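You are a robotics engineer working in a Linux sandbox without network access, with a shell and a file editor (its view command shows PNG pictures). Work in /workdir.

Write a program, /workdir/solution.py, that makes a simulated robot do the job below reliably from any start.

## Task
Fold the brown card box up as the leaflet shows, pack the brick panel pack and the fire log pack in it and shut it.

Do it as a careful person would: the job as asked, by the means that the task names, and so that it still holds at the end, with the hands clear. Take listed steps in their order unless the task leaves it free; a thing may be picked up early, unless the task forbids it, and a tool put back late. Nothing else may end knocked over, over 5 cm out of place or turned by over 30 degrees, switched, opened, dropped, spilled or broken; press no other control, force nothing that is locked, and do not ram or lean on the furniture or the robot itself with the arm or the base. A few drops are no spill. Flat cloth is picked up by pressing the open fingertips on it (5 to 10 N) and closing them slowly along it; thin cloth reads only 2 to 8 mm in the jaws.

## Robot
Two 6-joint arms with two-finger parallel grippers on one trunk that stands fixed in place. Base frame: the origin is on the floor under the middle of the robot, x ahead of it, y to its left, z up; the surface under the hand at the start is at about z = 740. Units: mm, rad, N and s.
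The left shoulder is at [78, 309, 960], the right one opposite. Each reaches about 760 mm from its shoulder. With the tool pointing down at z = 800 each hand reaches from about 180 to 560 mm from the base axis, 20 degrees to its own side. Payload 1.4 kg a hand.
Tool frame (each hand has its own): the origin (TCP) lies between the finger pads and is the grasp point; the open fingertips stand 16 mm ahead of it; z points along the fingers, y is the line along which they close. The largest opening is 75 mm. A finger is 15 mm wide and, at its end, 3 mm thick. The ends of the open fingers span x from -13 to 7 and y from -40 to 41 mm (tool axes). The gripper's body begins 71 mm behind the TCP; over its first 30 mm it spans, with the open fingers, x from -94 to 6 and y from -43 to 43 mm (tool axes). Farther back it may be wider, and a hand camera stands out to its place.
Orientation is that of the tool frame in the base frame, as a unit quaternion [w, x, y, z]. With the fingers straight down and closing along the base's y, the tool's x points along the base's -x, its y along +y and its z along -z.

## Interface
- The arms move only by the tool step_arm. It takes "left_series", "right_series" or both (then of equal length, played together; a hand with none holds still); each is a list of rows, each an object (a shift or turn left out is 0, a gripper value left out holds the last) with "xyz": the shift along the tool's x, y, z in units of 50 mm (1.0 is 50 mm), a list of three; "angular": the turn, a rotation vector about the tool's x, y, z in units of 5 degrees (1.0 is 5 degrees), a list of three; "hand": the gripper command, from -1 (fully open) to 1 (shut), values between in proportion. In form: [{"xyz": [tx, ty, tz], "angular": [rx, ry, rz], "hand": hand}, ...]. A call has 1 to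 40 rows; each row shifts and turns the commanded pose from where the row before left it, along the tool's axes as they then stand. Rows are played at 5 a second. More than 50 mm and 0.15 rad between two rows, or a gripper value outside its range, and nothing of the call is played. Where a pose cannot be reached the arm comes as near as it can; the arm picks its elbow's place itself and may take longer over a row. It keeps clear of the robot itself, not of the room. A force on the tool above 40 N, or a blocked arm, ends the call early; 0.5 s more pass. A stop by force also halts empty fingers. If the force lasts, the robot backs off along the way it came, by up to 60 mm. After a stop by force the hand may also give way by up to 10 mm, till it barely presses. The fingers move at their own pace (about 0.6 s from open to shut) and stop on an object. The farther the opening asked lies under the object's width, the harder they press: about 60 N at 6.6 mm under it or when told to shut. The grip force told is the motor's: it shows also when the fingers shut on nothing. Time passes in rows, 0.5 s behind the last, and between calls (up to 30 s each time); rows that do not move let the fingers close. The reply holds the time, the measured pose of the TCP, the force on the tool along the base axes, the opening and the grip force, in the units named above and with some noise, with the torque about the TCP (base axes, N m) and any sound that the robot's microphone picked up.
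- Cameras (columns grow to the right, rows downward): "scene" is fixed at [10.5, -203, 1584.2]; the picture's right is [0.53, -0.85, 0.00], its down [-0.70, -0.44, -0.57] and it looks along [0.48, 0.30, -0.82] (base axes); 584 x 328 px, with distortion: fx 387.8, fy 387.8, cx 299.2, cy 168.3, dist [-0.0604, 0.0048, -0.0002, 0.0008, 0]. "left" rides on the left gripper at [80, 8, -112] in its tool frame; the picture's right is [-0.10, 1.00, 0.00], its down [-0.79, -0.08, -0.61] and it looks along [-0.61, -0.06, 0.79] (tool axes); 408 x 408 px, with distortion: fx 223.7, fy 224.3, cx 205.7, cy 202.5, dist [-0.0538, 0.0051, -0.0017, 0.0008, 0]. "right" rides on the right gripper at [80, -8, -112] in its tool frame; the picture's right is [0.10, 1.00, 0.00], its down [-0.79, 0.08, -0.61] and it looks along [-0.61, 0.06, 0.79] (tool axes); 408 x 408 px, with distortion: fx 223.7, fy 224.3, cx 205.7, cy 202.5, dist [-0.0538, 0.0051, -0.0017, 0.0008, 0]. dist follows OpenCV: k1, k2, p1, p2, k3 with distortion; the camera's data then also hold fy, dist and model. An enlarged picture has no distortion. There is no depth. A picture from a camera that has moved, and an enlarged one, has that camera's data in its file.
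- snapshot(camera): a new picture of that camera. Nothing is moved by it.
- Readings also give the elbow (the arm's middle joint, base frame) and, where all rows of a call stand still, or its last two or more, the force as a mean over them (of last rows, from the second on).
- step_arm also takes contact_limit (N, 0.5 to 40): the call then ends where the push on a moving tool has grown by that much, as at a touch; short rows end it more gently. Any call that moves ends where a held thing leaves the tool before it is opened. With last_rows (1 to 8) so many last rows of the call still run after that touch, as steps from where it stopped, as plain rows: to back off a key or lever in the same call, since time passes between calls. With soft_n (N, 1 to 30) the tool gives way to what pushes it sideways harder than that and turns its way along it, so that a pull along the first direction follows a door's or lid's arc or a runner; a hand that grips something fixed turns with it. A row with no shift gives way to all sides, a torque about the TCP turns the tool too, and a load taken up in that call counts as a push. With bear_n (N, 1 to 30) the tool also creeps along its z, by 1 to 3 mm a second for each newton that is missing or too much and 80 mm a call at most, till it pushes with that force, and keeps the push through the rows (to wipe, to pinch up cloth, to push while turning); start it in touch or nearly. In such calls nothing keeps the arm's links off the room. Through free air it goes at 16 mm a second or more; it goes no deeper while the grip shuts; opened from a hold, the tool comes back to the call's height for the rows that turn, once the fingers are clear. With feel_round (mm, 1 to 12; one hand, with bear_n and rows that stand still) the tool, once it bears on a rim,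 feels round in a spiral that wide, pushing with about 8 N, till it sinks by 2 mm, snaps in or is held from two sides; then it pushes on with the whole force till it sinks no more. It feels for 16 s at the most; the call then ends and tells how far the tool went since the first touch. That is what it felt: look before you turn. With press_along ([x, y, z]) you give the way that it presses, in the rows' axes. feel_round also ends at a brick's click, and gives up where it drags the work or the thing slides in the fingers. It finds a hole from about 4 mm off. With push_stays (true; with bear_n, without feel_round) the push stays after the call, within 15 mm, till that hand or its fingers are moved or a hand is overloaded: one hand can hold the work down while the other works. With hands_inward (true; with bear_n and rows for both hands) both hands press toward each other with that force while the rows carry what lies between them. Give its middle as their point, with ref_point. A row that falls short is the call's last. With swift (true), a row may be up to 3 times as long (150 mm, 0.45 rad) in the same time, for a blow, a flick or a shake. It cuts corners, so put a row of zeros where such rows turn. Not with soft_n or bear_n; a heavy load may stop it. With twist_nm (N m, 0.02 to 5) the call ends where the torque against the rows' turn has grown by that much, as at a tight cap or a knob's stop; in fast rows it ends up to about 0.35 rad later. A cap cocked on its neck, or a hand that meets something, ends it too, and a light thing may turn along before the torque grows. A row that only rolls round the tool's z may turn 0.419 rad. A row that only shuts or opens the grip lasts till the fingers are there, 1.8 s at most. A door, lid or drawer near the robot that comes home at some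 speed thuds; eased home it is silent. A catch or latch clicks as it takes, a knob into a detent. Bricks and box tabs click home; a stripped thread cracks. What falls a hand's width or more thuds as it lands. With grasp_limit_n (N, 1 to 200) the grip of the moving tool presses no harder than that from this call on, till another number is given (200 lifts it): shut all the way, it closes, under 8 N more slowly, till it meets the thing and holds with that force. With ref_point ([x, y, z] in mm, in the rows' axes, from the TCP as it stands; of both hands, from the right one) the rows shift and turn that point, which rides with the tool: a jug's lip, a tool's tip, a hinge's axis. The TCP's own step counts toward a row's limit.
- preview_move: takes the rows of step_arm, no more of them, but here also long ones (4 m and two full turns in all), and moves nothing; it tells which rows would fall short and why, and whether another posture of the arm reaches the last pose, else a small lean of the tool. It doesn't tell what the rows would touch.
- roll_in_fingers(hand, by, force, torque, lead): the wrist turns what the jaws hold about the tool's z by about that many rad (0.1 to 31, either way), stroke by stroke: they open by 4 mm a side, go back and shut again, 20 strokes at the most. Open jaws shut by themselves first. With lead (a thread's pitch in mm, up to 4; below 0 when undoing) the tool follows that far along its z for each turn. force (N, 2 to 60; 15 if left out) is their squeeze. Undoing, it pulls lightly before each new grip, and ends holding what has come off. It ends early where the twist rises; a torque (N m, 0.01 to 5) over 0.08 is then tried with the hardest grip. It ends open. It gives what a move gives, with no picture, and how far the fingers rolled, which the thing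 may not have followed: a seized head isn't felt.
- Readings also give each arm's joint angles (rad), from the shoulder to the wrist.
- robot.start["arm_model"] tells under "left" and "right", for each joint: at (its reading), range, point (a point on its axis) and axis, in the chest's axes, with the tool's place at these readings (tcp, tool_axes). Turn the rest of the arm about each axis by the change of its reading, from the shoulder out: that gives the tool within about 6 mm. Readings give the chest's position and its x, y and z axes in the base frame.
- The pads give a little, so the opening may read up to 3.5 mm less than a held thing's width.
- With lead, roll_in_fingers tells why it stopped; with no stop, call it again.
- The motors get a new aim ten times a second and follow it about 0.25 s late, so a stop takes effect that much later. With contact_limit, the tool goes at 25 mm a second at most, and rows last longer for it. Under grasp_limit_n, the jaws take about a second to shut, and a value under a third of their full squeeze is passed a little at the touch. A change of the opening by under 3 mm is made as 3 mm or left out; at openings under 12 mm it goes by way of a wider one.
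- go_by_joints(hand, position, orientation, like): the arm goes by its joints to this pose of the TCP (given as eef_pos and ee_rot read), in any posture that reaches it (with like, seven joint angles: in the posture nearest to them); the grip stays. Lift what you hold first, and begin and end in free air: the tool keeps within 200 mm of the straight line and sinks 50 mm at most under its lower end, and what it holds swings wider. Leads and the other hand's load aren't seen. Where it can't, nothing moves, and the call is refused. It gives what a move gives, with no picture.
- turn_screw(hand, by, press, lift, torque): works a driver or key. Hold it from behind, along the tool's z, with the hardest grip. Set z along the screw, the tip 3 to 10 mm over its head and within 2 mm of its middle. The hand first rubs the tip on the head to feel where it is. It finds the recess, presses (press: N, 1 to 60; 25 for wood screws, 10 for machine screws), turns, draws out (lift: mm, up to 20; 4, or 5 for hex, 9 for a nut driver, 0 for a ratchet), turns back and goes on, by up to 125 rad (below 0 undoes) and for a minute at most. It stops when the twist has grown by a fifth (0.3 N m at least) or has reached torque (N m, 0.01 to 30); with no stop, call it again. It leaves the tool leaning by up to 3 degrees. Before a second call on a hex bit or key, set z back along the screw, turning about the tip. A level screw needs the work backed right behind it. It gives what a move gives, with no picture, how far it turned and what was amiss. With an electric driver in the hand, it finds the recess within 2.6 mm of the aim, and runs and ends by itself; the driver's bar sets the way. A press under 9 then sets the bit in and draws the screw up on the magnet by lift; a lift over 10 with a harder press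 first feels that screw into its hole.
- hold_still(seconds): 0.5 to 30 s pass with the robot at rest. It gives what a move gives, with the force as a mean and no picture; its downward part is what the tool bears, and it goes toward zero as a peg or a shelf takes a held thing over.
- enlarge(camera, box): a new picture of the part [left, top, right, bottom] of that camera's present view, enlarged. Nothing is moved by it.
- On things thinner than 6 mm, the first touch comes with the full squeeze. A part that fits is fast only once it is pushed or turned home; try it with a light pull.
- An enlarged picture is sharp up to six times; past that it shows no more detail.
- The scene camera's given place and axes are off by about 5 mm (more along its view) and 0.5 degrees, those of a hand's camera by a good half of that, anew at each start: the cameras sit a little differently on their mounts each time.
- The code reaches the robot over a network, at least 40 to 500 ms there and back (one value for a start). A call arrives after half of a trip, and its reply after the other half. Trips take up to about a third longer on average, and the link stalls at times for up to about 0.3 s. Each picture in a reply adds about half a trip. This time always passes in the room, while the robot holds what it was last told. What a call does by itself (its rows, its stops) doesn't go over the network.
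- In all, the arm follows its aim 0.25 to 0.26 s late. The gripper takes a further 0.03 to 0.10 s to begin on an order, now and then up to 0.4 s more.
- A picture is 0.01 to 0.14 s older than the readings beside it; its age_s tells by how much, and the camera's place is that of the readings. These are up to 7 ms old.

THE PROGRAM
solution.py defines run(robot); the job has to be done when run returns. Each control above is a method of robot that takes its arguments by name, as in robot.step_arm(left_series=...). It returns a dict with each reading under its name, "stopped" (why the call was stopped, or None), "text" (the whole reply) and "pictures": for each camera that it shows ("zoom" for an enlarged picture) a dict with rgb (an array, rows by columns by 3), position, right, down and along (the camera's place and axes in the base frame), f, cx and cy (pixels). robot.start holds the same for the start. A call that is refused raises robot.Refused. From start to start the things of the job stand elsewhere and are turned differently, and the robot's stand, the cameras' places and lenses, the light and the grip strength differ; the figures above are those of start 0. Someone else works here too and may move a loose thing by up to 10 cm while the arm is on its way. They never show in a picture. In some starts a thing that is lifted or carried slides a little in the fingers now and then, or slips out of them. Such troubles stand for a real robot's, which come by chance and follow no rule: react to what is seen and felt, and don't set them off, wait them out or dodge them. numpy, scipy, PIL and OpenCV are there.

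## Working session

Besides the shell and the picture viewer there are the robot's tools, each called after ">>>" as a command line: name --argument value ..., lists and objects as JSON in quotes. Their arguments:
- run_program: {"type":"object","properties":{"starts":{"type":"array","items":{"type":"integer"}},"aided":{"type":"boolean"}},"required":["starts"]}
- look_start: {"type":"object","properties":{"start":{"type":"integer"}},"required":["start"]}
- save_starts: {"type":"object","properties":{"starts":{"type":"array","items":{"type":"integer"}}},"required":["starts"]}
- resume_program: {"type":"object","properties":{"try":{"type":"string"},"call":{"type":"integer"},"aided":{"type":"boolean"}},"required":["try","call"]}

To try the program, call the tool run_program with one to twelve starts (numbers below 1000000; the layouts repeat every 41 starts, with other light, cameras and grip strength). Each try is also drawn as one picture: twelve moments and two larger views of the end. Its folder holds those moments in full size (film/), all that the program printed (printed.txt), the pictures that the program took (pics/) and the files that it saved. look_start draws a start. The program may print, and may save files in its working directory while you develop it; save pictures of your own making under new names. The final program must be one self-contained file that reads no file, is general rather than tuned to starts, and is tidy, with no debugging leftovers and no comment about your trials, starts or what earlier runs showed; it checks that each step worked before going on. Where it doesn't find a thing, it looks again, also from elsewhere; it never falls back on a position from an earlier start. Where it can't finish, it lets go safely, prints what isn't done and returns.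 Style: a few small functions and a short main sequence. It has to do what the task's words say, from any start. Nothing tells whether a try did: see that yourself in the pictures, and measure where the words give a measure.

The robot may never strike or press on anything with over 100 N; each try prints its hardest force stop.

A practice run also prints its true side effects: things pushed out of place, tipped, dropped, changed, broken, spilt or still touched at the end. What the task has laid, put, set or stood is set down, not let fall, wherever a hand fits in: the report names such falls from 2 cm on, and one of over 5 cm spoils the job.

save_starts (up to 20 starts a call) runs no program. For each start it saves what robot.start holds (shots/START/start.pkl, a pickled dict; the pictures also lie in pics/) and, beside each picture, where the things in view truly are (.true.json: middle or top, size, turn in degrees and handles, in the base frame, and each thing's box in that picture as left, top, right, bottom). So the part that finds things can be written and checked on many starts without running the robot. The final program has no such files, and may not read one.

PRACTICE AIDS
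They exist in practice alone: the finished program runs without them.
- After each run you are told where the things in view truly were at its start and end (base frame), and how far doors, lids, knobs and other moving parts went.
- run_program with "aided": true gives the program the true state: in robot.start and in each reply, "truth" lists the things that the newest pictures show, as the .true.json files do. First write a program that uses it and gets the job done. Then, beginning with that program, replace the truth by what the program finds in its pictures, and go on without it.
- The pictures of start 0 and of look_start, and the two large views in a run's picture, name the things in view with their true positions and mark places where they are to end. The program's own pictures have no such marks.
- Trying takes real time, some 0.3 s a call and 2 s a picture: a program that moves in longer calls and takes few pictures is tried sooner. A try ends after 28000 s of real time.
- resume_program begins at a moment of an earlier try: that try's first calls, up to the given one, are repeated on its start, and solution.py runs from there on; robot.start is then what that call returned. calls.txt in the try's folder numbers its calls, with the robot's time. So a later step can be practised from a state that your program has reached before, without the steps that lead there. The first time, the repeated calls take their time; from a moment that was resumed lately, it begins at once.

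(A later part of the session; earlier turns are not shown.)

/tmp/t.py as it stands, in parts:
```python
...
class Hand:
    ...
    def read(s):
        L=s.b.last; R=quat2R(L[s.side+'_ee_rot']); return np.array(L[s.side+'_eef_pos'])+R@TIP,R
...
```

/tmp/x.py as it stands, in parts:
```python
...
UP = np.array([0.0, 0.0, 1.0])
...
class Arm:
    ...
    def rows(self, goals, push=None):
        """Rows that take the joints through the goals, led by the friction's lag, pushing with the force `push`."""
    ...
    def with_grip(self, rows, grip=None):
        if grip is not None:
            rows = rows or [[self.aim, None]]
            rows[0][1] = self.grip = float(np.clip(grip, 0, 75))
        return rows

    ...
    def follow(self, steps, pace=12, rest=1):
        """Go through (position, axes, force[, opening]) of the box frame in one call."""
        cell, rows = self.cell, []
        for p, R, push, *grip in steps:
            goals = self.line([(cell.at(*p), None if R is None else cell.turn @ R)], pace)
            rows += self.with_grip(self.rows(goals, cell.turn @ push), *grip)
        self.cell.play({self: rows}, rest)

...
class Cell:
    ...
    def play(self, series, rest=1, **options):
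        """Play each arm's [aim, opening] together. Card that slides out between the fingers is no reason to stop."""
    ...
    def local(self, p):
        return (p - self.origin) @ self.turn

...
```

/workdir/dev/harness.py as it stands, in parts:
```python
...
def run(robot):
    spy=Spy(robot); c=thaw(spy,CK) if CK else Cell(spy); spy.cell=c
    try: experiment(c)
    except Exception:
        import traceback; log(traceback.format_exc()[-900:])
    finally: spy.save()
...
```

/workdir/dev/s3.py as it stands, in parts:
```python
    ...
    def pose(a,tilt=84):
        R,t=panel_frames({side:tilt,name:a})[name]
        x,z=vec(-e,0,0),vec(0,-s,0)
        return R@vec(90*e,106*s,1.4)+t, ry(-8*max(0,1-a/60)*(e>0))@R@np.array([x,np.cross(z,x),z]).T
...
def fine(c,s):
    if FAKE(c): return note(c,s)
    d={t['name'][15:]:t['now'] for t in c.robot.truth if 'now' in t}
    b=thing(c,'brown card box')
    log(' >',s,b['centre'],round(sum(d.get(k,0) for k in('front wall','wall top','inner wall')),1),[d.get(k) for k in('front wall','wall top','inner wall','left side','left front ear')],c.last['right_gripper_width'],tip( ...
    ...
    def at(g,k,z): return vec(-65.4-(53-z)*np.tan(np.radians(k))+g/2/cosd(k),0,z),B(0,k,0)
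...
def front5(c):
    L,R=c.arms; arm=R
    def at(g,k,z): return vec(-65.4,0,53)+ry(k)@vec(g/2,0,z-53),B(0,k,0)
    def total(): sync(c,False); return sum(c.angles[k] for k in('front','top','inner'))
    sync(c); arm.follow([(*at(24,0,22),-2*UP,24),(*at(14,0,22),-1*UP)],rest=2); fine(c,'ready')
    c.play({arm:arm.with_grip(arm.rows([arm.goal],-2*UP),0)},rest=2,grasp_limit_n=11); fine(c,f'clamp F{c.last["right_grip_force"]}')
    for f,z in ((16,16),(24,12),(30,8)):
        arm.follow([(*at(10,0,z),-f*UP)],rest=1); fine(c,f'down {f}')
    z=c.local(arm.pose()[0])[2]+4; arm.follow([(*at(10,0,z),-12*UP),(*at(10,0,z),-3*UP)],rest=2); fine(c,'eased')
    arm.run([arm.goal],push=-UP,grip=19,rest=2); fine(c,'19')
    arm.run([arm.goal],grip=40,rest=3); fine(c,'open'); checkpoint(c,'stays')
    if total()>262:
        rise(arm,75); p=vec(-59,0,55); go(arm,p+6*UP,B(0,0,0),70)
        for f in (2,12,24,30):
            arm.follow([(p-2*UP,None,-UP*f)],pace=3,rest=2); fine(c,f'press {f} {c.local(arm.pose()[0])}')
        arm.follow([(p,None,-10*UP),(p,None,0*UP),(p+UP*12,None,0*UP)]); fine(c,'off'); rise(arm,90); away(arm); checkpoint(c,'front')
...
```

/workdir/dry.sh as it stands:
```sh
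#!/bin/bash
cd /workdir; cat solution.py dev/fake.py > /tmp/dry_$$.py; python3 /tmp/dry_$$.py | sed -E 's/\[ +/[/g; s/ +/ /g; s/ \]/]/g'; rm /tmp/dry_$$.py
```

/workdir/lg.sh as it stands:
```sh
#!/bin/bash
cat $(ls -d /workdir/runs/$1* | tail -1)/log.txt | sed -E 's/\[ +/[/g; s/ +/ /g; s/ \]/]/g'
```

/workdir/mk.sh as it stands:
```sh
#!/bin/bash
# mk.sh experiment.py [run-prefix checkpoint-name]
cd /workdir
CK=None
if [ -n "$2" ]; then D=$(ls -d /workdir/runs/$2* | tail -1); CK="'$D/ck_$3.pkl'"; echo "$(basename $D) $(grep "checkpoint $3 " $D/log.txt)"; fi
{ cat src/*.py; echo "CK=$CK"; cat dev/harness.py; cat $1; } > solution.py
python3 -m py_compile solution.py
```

>>> resume_program --try "036_start0" --call 264 --aided true

```text
start 0: the program ran to its end; ended at 580 s after 4 calls; force stops 1, the hardest at 40 N; side effects: order box is still touched; order box front is still touched; order box inner is still touched; picture: runs/041_start0/film.png
truly, at the start (base frame, mm): brown card box middle [400.0, 26.0, 741.0], turned -66.0 degrees; brick panel pack middle [437.0, -188.0, 748.0], turned -82.0 degrees; brown card box inside top [402.0, 27.0, 743.0], turned -66.0 degrees; fire log pack middle [567.0, -209.0, 748.0], turned -74.0 degrees; brass tie rod middle [555.0, -309.0, 836.0], turned 90.0 degrees; brown card box right front ear middle [359.0, -103.0, 741.0], turned to -0.0 degrees (shut 90.0, open 0.0); brown card box right side middle [441.0, -67.0, 741.0], turned to -0.0 degrees (shut 90.0, open 0.0); stair tread middle [532.0, -420.0, 773.0], turned 96.0 degrees; brown card box inner wall middle [265.0, -32.0, 741.0], turned to -0.0 degrees (shut 90.0, open 0.0); brown card box wall top middle [292.0, -21.0, 741.0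], turned to -0.0 degrees (shut 90.0, open 0.0); stair tread middle [653.0, -307.0, 773.0], turned 84.0 degrees; brown card box front wall middle [318.0, -10.0, 741.0], turned to -0.0 degrees (shut 90.0, open 0.0); brown card box right back ear middle [523.0, -31.0, 741.0], turned to 0.0 degrees (shut 90.0, open 0.0); brown card box left back ear middle [441.0, 156.0, 741.0], turned to 0.0 degrees (shut 90.0, open 0.0); brown card box left lid wing middle [526.0, 181.0, 741.0], turned to 0.0 degrees (shut 90.0, open 0.0); brown card box back wall middle [483.0, 62.0, 741.0], turned to -0.0 degrees (shut 90.0, open 0.0)
truly, at the end (base frame, mm): brown card box middle [380.0, -59.0, 741.0], turned -1.0 degrees; brick panel pack middle [343.0, -398.0, 748.0], turned 180.0 degrees; brown card box inside top [380.0, -57.0, 743.0], turned -1.0 degrees; fire log pack middle [567.0, -209.0, 748.0], turned -74.0 degrees; brown card box front wall middle [379.0, -123.0, 767.0], turned to 89.8 degrees (shut 90.0, open 0.0); brown card box inner wall middle [379.0, -116.0, 770.0], turned to 107.4 degrees (shut 90.0, open 0.0); brown card box wall top middle [379.0, -120.0, 794.0], turned to 69.7 degrees (shut 90.0, open 0.0); brown card box left front ear middle [331.0, -119.0, 768.0], turned to 89.9 degrees (shut 90.0, open 0.0); brown card box left side middle [303.0, -58.0, 767.0], turned to 88.2 degrees (shut 90.0, open 0.0); brown card box right side middle [457.0, -60.0, 767.0], turned to 88.2 degrees (shut 90.0, open 0.0); brown card box left back ear middle [332.0, 6.0, 768.0], turned to 83.1 degrees (shut 90.0, open 0.0); brown card box right back ear middle [430.0, 4.0, 768.0], turned to 84.9 degrees (shut 90.0, open 0.0); brown card box back wall middle [381.0,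 31.0, 742.0], turned to 0.0 degrees (shut 90.0, open 0.0); brown card box lid flap middle [383.0, 195.0, 742.0], turned to 0.0 degrees (shut 90.0, open 0.0); brown card box left lid wing middle [291.0, 119.0, 742.0], turned to 0.1 degrees (shut 90.0, open 0.0); brown card box lid middle [382.0, 115.0, 742.0], turned to -0.0 degrees (shut 90.0, open 0.0)
truly, parts that move: brown card box right front ear turns from 90 (shut) to 0 (open) degrees: -0 at the start, -0 to -0 on the way, -0 at the end; brown card box right side turns from 90 (shut) to 0 (open) degrees: -0 at the start, -0 to 89.2 on the way, 88.2 at the end; brown card box inner wall turns from 90 (shut) to 0 (open) degrees: -0 at the start, -0 to 107.4 on the way, 107.4 at the end; brown card box wall top turns from 90 (shut) to 0 (open) degrees: -0 at the start, -0 to 84.5 on the way, 69.7 at the end; brown card box front wall turns from 90 (shut) to 0 (open) degrees: -0 at the start, -0 to 90.4 on the way, 89.8 at the end; brown card box right back ear turns from 90 (shut) to 0 (open) degrees: 0 at the start, 0 to 85.2 on the way, 84.9 at the end; brown card box left back ear turns from 90 (shut) to 0 (open) degrees: 0 at the start, 0 to 83.4 on the way, 83.1 at the end; brown card box left lid wing turns from 90 (shut) to 0 (open) degrees: 0 at the start, 0 to 0.1 on the way, 0.1 at the end
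```

```bash
cd /workdir && ./lg.sh 041 | sed -E 's/ LB=[0-9]+//; s/ RB=[0-9]+//; s/; the commanded pose.*//' | cut -c1-250 | head -34
```

```text
 > ready [379.0, -60.0, 742.0] 245.5 [88.3, 81.7, 75.5, 88.6, 89.5] 22.8 [-45.1 22.1]
 > clamp F16.5 [379.0, -58.0, 741.0] 260.7 [89.8, 73.3, 97.6, 88.3, 90.4] 13.6 [-51.7 20.9]
 > down 16 [379.0, -58.0, 741.0] 263.0 [89.9, 71.6, 101.5, 88.2, 90.4] 12.9 [-53.3 17.9]
#268 580s R[-60.6 -1.5 0.9] e[-0.2 -1.5 -11.1] w11.5 box(380,-59,741;89) FW=90 IW=107 LF=90 LS=88 RS=88 WT=70 stops so far: 1, the hardest at 40 N | stopped in row 2 (right hand): the force on the tool passed its limit at 40 N (the readings are from 
Traceback (most recent call last):
 File "solution.py", line 687, in run
 try: experiment(c)
 ~~~~~~~~~~^^^
 File "solution.py", line 830, in experiment
 for f in stages[CK.split('ck_')[1][:-4]]: f(c)
 ~^^^
 File "solution.py", line 800, in front5
 arm.follow([(*at(10,0,z),-f*UP)],rest=1); fine(c,f'down {f}')
 ~~~~~~~~~~^^^^^^^^^^^^^^^^^^^^^^^^^^^^^^
 File "solution.py", line 339, in follow
 self.cell.play({self: rows}, rest)
 ~~~~~~~~~~~~~~^^^^^^^^^^^^^^^^^^^^
 File "solution.py", line 380, in play
 raise Failed('a move was stopped: ' + stop)
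<run_path>.Failed: a move was stopped: stopped in row 2 (right hand): the force on the tool passed its limit at 40 N (the readings are from after the stop)
```

```bash
cd /workdir && python3 - <<'E'
s=open('dev/s3.py').read()
a=s.index("    c.play({arm:arm.with_grip(arm.rows([arm.goal],-2*UP),0)},rest=2,grasp_limit_n=11)"); b=s.index("    arm.run([arm.goal],push=-UP,grip=19,rest=2); fine(c,'19')")
s=s[:a]+'''    c.play({arm:arm.with_grip(arm.rows([arm.goal],1*UP),0)},rest=2,grasp_limit_n=20); fine(c,f'clamp F{c.last["right_grip_force"]}')
    for N in (20,14,9):
      for f in ((14,22,28) if N==20 else (28,)):
        c.play({arm:arm.rows([arm.goal],-f*UP)},rest=2,grasp_limit_n=N); fine(c,f'down {f} {N} F{c.last["right_grip_force"]} {c.last["right_force"][2]}')
        if c.local(arm.pose()[0])[2]<12: break
      if c.local(arm.pose()[0])[2]<12: break
    z=c.local(arm.pose()[0])[2]+4; arm.follow([(*at(10,0,z),-12*UP),(*at(10,0,z),-3*UP)],rest=2); fine(c,'eased')
'''+s[b:]
open('dev/s3.py','w').write(s)
E
./mk.sh dev/s3.py 036 ten; ./dry.sh | grep -v '{}' | head -3
```

```text
036_start0 == checkpoint ten call 264
 > ready {'right-inner': 10}
== checkpoint stays call 274
```

>>> resume_program --try "036_start0" --call 264 --aided true

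```text
start 0: the program ran to its end; ended at 607 s after 23 calls; force stops 0; side effects: none; picture: runs/042_start0/film.png
truly, at the start (base frame, mm): brown card box middle [400.0, 26.0, 741.0], turned -66.0 degrees; brick panel pack middle [437.0, -188.0, 748.0], turned -82.0 degrees; brown card box inside top [402.0, 27.0, 743.0], turned -66.0 degrees; fire log pack middle [567.0, -209.0, 748.0], turned -74.0 degrees; brass tie rod middle [555.0, -309.0, 836.0], turned 90.0 degrees; brown card box right front ear middle [359.0, -103.0, 741.0], turned to -0.0 degrees (shut 90.0, open 0.0); brown card box right side middle [441.0, -67.0, 741.0], turned to -0.0 degrees (shut 90.0, open 0.0); stair tread middle [532.0, -420.0, 773.0], turned 96.0 degrees; brown card box inner wall middle [265.0, -32.0, 741.0], turned to -0.0 degrees (shut 90.0, open 0.0); brown card box wall top middle [292.0, -21.0, 741.0], turned to -0.0 degrees (shut 90.0, open 0.0); stair tread middle [653.0, -307.0, 773.0], turned 84.0 degrees; brown card box front wall middle [318.0, -10.0, 741.0], turned to -0.0 degrees (shut 90.0, open 0.0); brown card box right back ear middle [523.0, -31.0, 741.0], turned to 0.0 degrees (shut 90.0, open 0.0); brown card box left back ear middle [441.0, 156.0, 741.0], turned to 0.0 degrees (shut 90.0, open 0.0); brown card box left lid wing middle [526.0, 181.0, 741.0], turned to 0.0 degrees (shut 90.0, open 0.0); brown card box back wall middle [483.0, 62.0, 741.0], turned to -0.0 degrees (shut 90.0, open 0.0)
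truly, at the end (base frame, mm): brown card box middle [381.0, -56.0, 742.0], turned -1.0 degrees; brick panel pack middle [343.0, -398.0, 748.0], turned 180.0 degrees; brown card box inside top [381.0, -54.0, 743.0], turned -1.0 degrees; fire log pack middle [567.0, -209.0, 748.0], turned -74.0 degrees; brown card box lid flap middle [385.0, 198.0, 742.0], turned to 0.0 degrees (shut 90.0, open 0.0); brown card box wall top middle [380.0, -117.0, 793.0], turned to 79.4 degrees (shut 90.0, open 0.0); brown card box front wall middle [380.0, -120.0, 767.0], turned to 89.5 degrees (shut 90.0, open 0.0); brown card box inner wall middle [380.0, -113.0, 769.0], turned to 99.6 degrees (shut 90.0, open 0.0); brown card box left lid wing middle [293.0, 123.0, 742.0], turned to 0.2 degrees (shut 90.0, open 0.0); brown card box lid middle [384.0, 118.0, 741.0], turned to 0.0 degrees (shut 90.0, open 0.0); brass tie rod middle [555.0, -309.0, 836.0], turned 90.0 degrees; brown card box left side middle [304.0, -55.0, 767.0], turned to 88.7 degrees (shut 90.0, open 0.0); brown card box right lid wing middle [475.0, 119.0, 742.0], turned to 0.1 degrees (shut 90.0, open 0.0); brown card box right side middle [458.0, -58.0, 767.0], turned to 88.7 degrees (shut 90.0, open 0.0); brown card box back wall middle [382.0, 34.0, 742.0], turned to -0.0 degrees (shut 90.0, open 0.0); brown card box left back ear middle [333.0, 9.0, 768.0], turned to 83.2 degrees (shut 90.0, open 0.0)
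truly, parts that move: brown card box right front ear turns from 90 (shut) to 0 (open) degrees: -0 at the start, -0 to -0 on the way, -0 at the end; brown card box right side turns from 90 (shut) to 0 (open) degrees: -0 at the start, -0 to 89.2 on the way, 88.7 at the end; brown card box inner wall turns from 90 (shut) to 0 (open) degrees: -0 at the start, -0 to 101 on the way, 99.6 at the end; brown card box wall top turns from 90 (shut) to 0 (open) degrees: -0 at the start, -0 to 84.5 on the way, 79.4 at the end; brown card box front wall turns from 90 (shut) to 0 (open) degrees: -0 at the start, -0 to 90.4 on the way, 89.5 at the end; brown card box right back ear turns from 90 (shut) to 0 (open) degrees: 0 at the start, 0 to 85.2 on the way, 84.9 at the end; brown card box left back ear turns from 90 (shut) to 0 (open) degrees: 0 at the start, 0 to 83.4 on the way, 83.2 at the end; brown card box left lid wing turns from 90 (shut) to 0 (open) degrees: 0 at the start, 0 to 0.2 on the way, 0.2 at the end
```

```bash
cd /workdir && ./lg.sh 042 | sed -E 's/ LB=[0-9]+//; s/ RB=[0-9]+//; s/; the commanded pose.*//' | cut -c1-250 | head -20
```

```text
 > ready [379.0, -60.0, 742.0] 245.5 [88.3, 81.7, 75.5, 88.6, 89.5] 22.8 [-45.1 22.1]
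 > clamp F10.7 [380.0, -56.0, 743.0] 260.0 [89.1, 74.8, 96.1, 88.3, 89.5] 13.6 [-49.5 25.5]
 > down 14 20 F17.5 13.1 [381.0, -56.0, 742.0] 270.1 [89.7, 79.4, 101.0, 88.7, 89.6] 9.1 [-54.2 13.9]
 > down 22 20 F17.4 19.7 [381.0, -56.0, 742.0] 270.0 [89.6, 79.9, 100.5, 88.7, 89.6] 9.1 [-55.1 12.8]
#269 582s R[-60.2 -0.2 11.] e[-1.9 -0.3 -11.] w9.1 box(381,-56,742;89) FW=90 IW=100 LF=90 LS=89 RS=89 WT=80 heard: click, click
 > down 28 20 F18.6 25.0 [381.0, -56.0, 742.0] 270.1 [89.7, 80.2, 100.2, 88.7, 89.6] 9.1 [-55.7 11.]
 > eased [381.0, -56.0, 742.0] 270.0 [89.6, 80.2, 100.2, 88.7, 89.6] 9.1 [-54.9 13.9]
 > 19 [381.0, -56.0, 742.0] 268.6 [89.5, 79.4, 99.7, 88.7, 89.6] 19.2 [-50.3 14.7]
 > open [381.0, -56.0, 742.0] 268.6 [89.5, 79.4, 99.7, 88.7, 89.6] 40.2 [-39.2 16.4]
== checkpoint stays call 272
 > press 2 [-60.1 0.2 52.9] [381.0, -56.0, 742.0] 268.6 [89.5, 79.4, 99.7, 88.7, 89.6] 0.0 [-60.1 52.9]
 > press 12 [-60.8 -0. 51.3] [381.0, -56.0, 742.0] 268.6 [89.5, 79.4, 99.7, 88.7, 89.6] 0.0 [-60.8 51.3]
 > press 24 [-61. 0.2 50.8] [381.0, -56.0, 742.0] 268.6 [89.5, 79.4, 99.7, 88.7, 89.6] 0.0 [-61. 50.8]
 > press 30 [-62.6 3.4 45.8] [381.0, -56.0, 742.0] 268.7 [89.6, 79.4, 99.7, 88.7, 89.6] 0.0 [-62.6 45.8]
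 > off [381.0, -56.0, 742.0] 268.5 [89.5, 79.4, 99.6, 88.7, 89.6] 0.0 [-58.3 67.7]
== checkpoint front call 287
```

```bash
cd /workdir && ls && wc -l src/* dev/* && cat dev/s3.py
```

```text
__pycache__
dev
dry.sh
geo0.py
lg.sh
mk.sh
off.sh
pics
runs
shots
solution.py
src
start0
   55 src/00_head.py
   68 src/05_model.py
   23 src/08_hand.py
  204 src/10_arm.py
   47 src/20_cell.py
  133 src/30_calib.py
  102 src/50_fold.py
   32 dev/base0.py
   61 dev/base1.py
   16 dev/e1.py
   10 dev/e10.py
   18 dev/e2.py
   20 dev/e3.py
   19 dev/e4.py
    5 dev/e5.py
   28 dev/e6.py
   29 dev/e7.py
   29 dev/e8.py
   35 dev/e9.py
  110 dev/fake.py
   46 dev/flatfit.py
   18 dev/g1.py
   18 dev/g2.py
    4 dev/h1.py
   24 dev/h2.py
   67 dev/harness.py
   21 dev/kin.py
   49 dev/model.py
   11 dev/plot.py
   34 dev/s1.py
   41 dev/s2.py
  133 dev/s3.py
   10 dev/sheet.py
   16 dev/v1.py
 1536 total
FAKE=lambda c:'Fake' in type(c.robot._r).__name__
def thing(c,name): return [t for t in c.robot.truth if t['name']==name][0]
def err(a): return a.cell.local(a.pose()[0])-a.cell.local(a.meant()[0])
def away(arm):
    rise(arm,95); arm.travel(vec(330,250*arm.sign,890),tool(0,10*arm.sign),settle=False)
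def pick_to(c,arm,p,yaw,q,roll2,height=12,z=3.5):
    az=np.degrees(np.arctan2(*(p-arm.points[0])[1::-1])); roll=(yaw-az+90)%180-90+az
    for k in (0,8,16,24):
        R=tool(-k*cosd(az),-k*sind(az),roll)
        if arm.reaches([(p+UP*4,R),(p+UP*60,R)]): break
    rise(arm,90); arm.travel(p+UP*60,R,grip=75,settle=False); arm.move((p+UP*(z+k/6),None),settle=True)
    w=arm.clasp(12); note(c,f'clasp {w} lean {k}')
    arm.move((p+UP*(z+height+k),rz(roll)@rz(-roll)@R)); 
    R2=rz(roll2-roll)@R
    for way in q[:-1]: arm.move((way+UP*(z+height+k),None),pace=20)
    arm.move((q[-1]+UP*(z+height+k),R2),(q[-1]+UP*(z+k/6),None),pace=20); arm.run([arm.goal],grip=75,rest=3); rise(arm,90)
def park_packs(c):
    for name,q in (('brick panel pack',[vec(350,-400,TABLE)]),):
        t=thing(c,name); pick_to(c,c.right,vec(*t['centre'][:2],TABLE),t['yaw']+(90 if 'fire' in name else 0),q,0)
    c.last=c.robot.step_arm(right_series=[{'xyz':[0,0,0]}],grasp_limit_n=200)
def side(c,arm,other):
    s=arm.sign; name=arm.side+' side'
    hold(other,0,-27*s,tool(-12,-17*s,0))
    h,f,q=crease(name,c.angles)
    for _ in range(4):
        ok=lift(arm,h,f,50.8,tool(0,6*s)); note(c,f'lift {ok}'); rise(arm,85); sync(c,**{name:35})
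        if ok: break
    assert c.angles[name]>15
    R=tool(0,20*s)
    go(arm,h+f*62+UP*8,R,85)
    short=swing(arm,h,f,q,42,12,139,R,3,6); note(c,f'over {short:.1f}'); c.last=c.robot.hold_still(seconds=8)
    swing(arm,h,f,q,42,139,70,R,0,0); sync(c,**{name:82}); note(c,'rest'); rise(arm,80)
def ear(c,arm,e):
    s=arm.sign; name=f"{arm.side} {'back' if e>0 else 'front'} ear"; side=arm.side+' side'
    def pose(a,tilt=84):
        R,t=panel_frames({side:tilt,name:a})[name]
        x,z=vec(-e,0,0),vec(0,-s,0)
        return R@vec(90*e,106*s,1.4)+t, ry(-8*max(0,1-a/60)*(e>0))@R@np.array([x,np.cross(z,x),z]).T
    ok=[a for a in range(0,161,5) if arm.reaches([(c.at(*pose(a)[0]),c.turn@pose(a)[1])]) or e<0 and a>90]
    first,last=(35,150) if e<0 else (0,max(ok))
    p=pose(0,c.angles[side])[0]+vec(0,5*s,0)
    go(arm,p,pose(first)[1],75,grip=60)
    arm.follow([(*pose(first),0*UP,10)],pace=8); w=arm.clasp(20); note(c,f'{name} {first} {last} pinch {w} e{err(arm)}')
    arm.follow([(*pose(a),0*UP) for a in np.linspace(first,last,15)[1:]],pace=20); note(c,f'{last} e{err(arm)}')
    c.last=c.robot.hold_still(seconds=8)
    arm.follow([(*pose(a,86),0*UP) for a in np.linspace(last,last*0.6,5)[1:]],pace=20)
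    arm.run([arm.goal],grip=30,rest=2); rise(arm,85); sync(c,**{name:85}); note(c,'rest')
def flatten(c,arm):
    s=arm.sign; name=f"{arm.side} back ear"; R=tool(-6,0,0)
    def step(u,v,g,fu,fv,z=22): return vec(u,(v+g/2)*s,z),R,vec(fu,fv*s,0),g
    go(arm,step(104,44,70,0,0)[0],R,85,grip=70)
    for seg in ([(70,44,70,-1.3,0),(48,44,64,-1.3,.3)],[(35,48,42,-1,.5),(28,58,22,-.3,0)]):
        arm.follow([step(*x) for x in seg],pace=10); note(c,f'{name} {seg[-1][:2]} e{err(arm)}')
    arm.follow([step(27,66,13,0,0)]); w=arm.clasp(25); note(c,f'pinch {w} e{err(arm)}')
    c.last=c.robot.hold_still(seconds=4)
    arm.follow([step(27,60,22,0,0)],rest=2); rise(arm,85); sync(c,**{name:90}); note(c,'rest')
def B(*a): return rz(-90)@tool(*a)
def front(c):
    L,R=c.arms; arm=R
    away(R); hold(L,6,32,B(0,24,0),85); note(c,'hold')
    for _ in range(3):
        ok=lift(arm,vec(-64,0,0),vec(-1,0,0),106,B(0,-6,0),top=60,squeeze=4,force=1.5); note(c,f'lift {ok}')
        arm.follow([(c.local(arm.meant()[0])+vec(-25,0,15),None,0*UP)]); sync(c,front=30); note(c,'rest')
        if ok: break
    assert c.angles['front']>15
    go(arm,*inner(-185,35,20,0,0,0)[:2],110); checkpoint(c,'under'); front2(c)
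def inner(u,z,k,g,f,a):
    return vec(u-g/2*cosd(k),0,z-g/2*sind(k)),B(0,-k,0),f*vec(cosd(a),0,sind(a)),g
def front2(c):
    L,R=c.arms; arm=R
    arm.follow([inner(-185,11,20,0,0,0)]+[inner(-67-106*cosd(a),106*sind(a)-16,20,0,1.5,90-a) for a in range(15,56,10)]); sync(c,False,front=55); note(c,f'half e{err(arm)}')
    arm.follow([inner(-67-106*cosd(a),106*sind(a)-16,20,62,1.5,90-a) for a in range(60,91,10)]); sync(c,False,front=88); note(c,f'up e{err(arm)}')
    for seg in ([(-48,88,20,62,3,-20),(-33,78,20,62,3.5,-45)],[(-24,68,24,62,4,-70),(-21,57,25,56,4,-90)]):
        arm.follow([inner(*x) for x in seg]); sync(c,False,top=40,inner=40); note(c,f'{seg[-1][:2]} e{err(arm)}')
    checkpoint(c,'over'); front3(c)
def tip(c,arm):
    p,R=arm.pose(); return c.local(p+R[:,1]*np.sign(R[:,1]@c.turn[:,0])*c.last[arm.side+'_gripper_width']/2)[[0,2]]
def front3(c):
    L,R=c.arms; arm=R
    for x in ((-30,54,22,56,7,-110),(-38,50,20,56,8,-110),(-42,44,18,56,8,-110),(-44,37,15,50,8,-110),(-47,30,10,44,6,-110)):
        arm.follow([inner(*x)],rest=2); note(c,f'{x[:2]} w{c.last["right_gripper_width"]} t{tip(c,arm)}')
    checkpoint(c,'hook'); front4(c)
def fine(c,s):
    if FAKE(c): return note(c,s)
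    d={t['name'][15:]:t['now'] for t in c.robot.truth if 'now' in t}
    b=thing(c,'brown card box')
    log(' >',s,b['centre'],round(sum(d.get(k,0) for k in('front wall','wall top','inner wall')),1),[d.get(k) for k in('front wall','wall top','inner wall','left side','left front ear')],c.last['right_gripper_width'],tip(c,c.right))
def front4(c):
    L,R=c.arms; arm=R
    arm.follow([inner(-42,26,12,40,2,-100)],rest=2); fine(c,'x'); away(L)
    def at(g,k,z): return vec(-65.4-(53-z)*np.tan(np.radians(k))+g/2/cosd(k),0,z),B(0,k,0)
    arm.follow([(*at(32,5,24),-2*UP,32),(*at(24,10,24),-2*UP,24)],rest=3); fine(c,24); checkpoint(c,'ten'); front5(c)
def front5(c):
    L,R=c.arms; arm=R
    def at(g,k,z): return vec(-65.4,0,53)+ry(k)@vec(g/2,0,z-53),B(0,k,0)
    def total(): sync(c,False); return sum(c.angles[k] for k in('front','top','inner'))
    sync(c); arm.follow([(*at(24,0,22),-2*UP,24),(*at(14,0,22),-1*UP)],rest=2); fine(c,'ready')
    c.play({arm:arm.with_grip(arm.rows([arm.goal],1*UP),0)},rest=2,grasp_limit_n=20); fine(c,f'clamp F{c.last["right_grip_force"]}')
    for N in (20,14,9):
      for f in ((14,22,28) if N==20 else (28,)):
        c.play({arm:arm.rows([arm.goal],-f*UP)},rest=2,grasp_limit_n=N); fine(c,f'down {f} {N} F{c.last["right_grip_force"]} {c.last["right_force"][2]}')
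        if c.local(arm.pose()[0])[2]<12: break
      if c.local(arm.pose()[0])[2]<12: break
    z=c.local(arm.pose()[0])[2]+4; arm.follow([(*at(10,0,z),-12*UP),(*at(10,0,z),-3*UP)],rest=2); fine(c,'eased')
    arm.run([arm.goal],push=-UP,grip=19,rest=2); fine(c,'19')
    arm.run([arm.goal],grip=40,rest=3); fine(c,'open'); checkpoint(c,'stays')
    if total()>262:
        rise(arm,75); p=vec(-59,0,55); go(arm,p+6*UP,B(0,0,0),70)
        for f in (2,12,24,30):
            arm.follow([(p-2*UP,None,-UP*f)],pace=3,rest=2); fine(c,f'press {f} {c.local(arm.pose()[0])}')
        arm.follow([(p,None,-10*UP),(p,None,0*UP),(p+UP*12,None,0*UP)]); fine(c,'off'); rise(arm,90); away(arm); checkpoint(c,'front')
def stage_a(c):
    L,R=c.arms
    park_packs(c); note(c,'parked')
    drag(c,vec(385,30,TABLE),0,{L:(0,100,(0,12,0),(0,12,0)),R:(0,-100,(0,-12,0),(0,-12,0))}); note(c,'dragged'); sync(c); checkpoint(c,'A')
def stage_sides(c):
    L,R=c.arms
    away(R); side(c,R,L); away(L); side(c,L,R); checkpoint(c,'sides')
def stage_ears(c):
    L,R=c.arms
    for arm,other in (c.arms,c.arms[::-1]):
        s=arm.sign; away(arm); hold(other,-103,-45*s,tool(-17,-25*s,90*s),90,12); ear(c,arm,1); away(other)
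    for arm,other in (c.arms[::-1],c.arms):
        s=arm.sign; away(arm); hold(other,135,-25*s,tool(-10,-20*s,30*s),90,12); ear(c,arm,-1); away(other)
    away(L); checkpoint(c,'ears')
def to_b(c):
    L,R=c.arms
    w=shift(R,vec(375,-65,TABLE),90); note(c,f'shifted {w}'); sync(c); checkpoint(c,'B')
def experiment(c):
    c.robot.verbose=False; L,R=c.arms
    for a in c.arms: a.__dict__.setdefault('load',np.zeros(6))
    stages={'calib':[stage_a,stage_sides,stage_ears,to_b,front],'A':[stage_sides,stage_ears,to_b,front],'sides':[stage_ears,to_b,front],'A2':[stage_ears,to_b,front],'ears':[to_b,front],'B':[front],'under':[front2],'over':[front3],'hook':[front4],'ten':[front5]}
    for f in stages[CK.split('ck_')[1][:-4]]: f(c)
```

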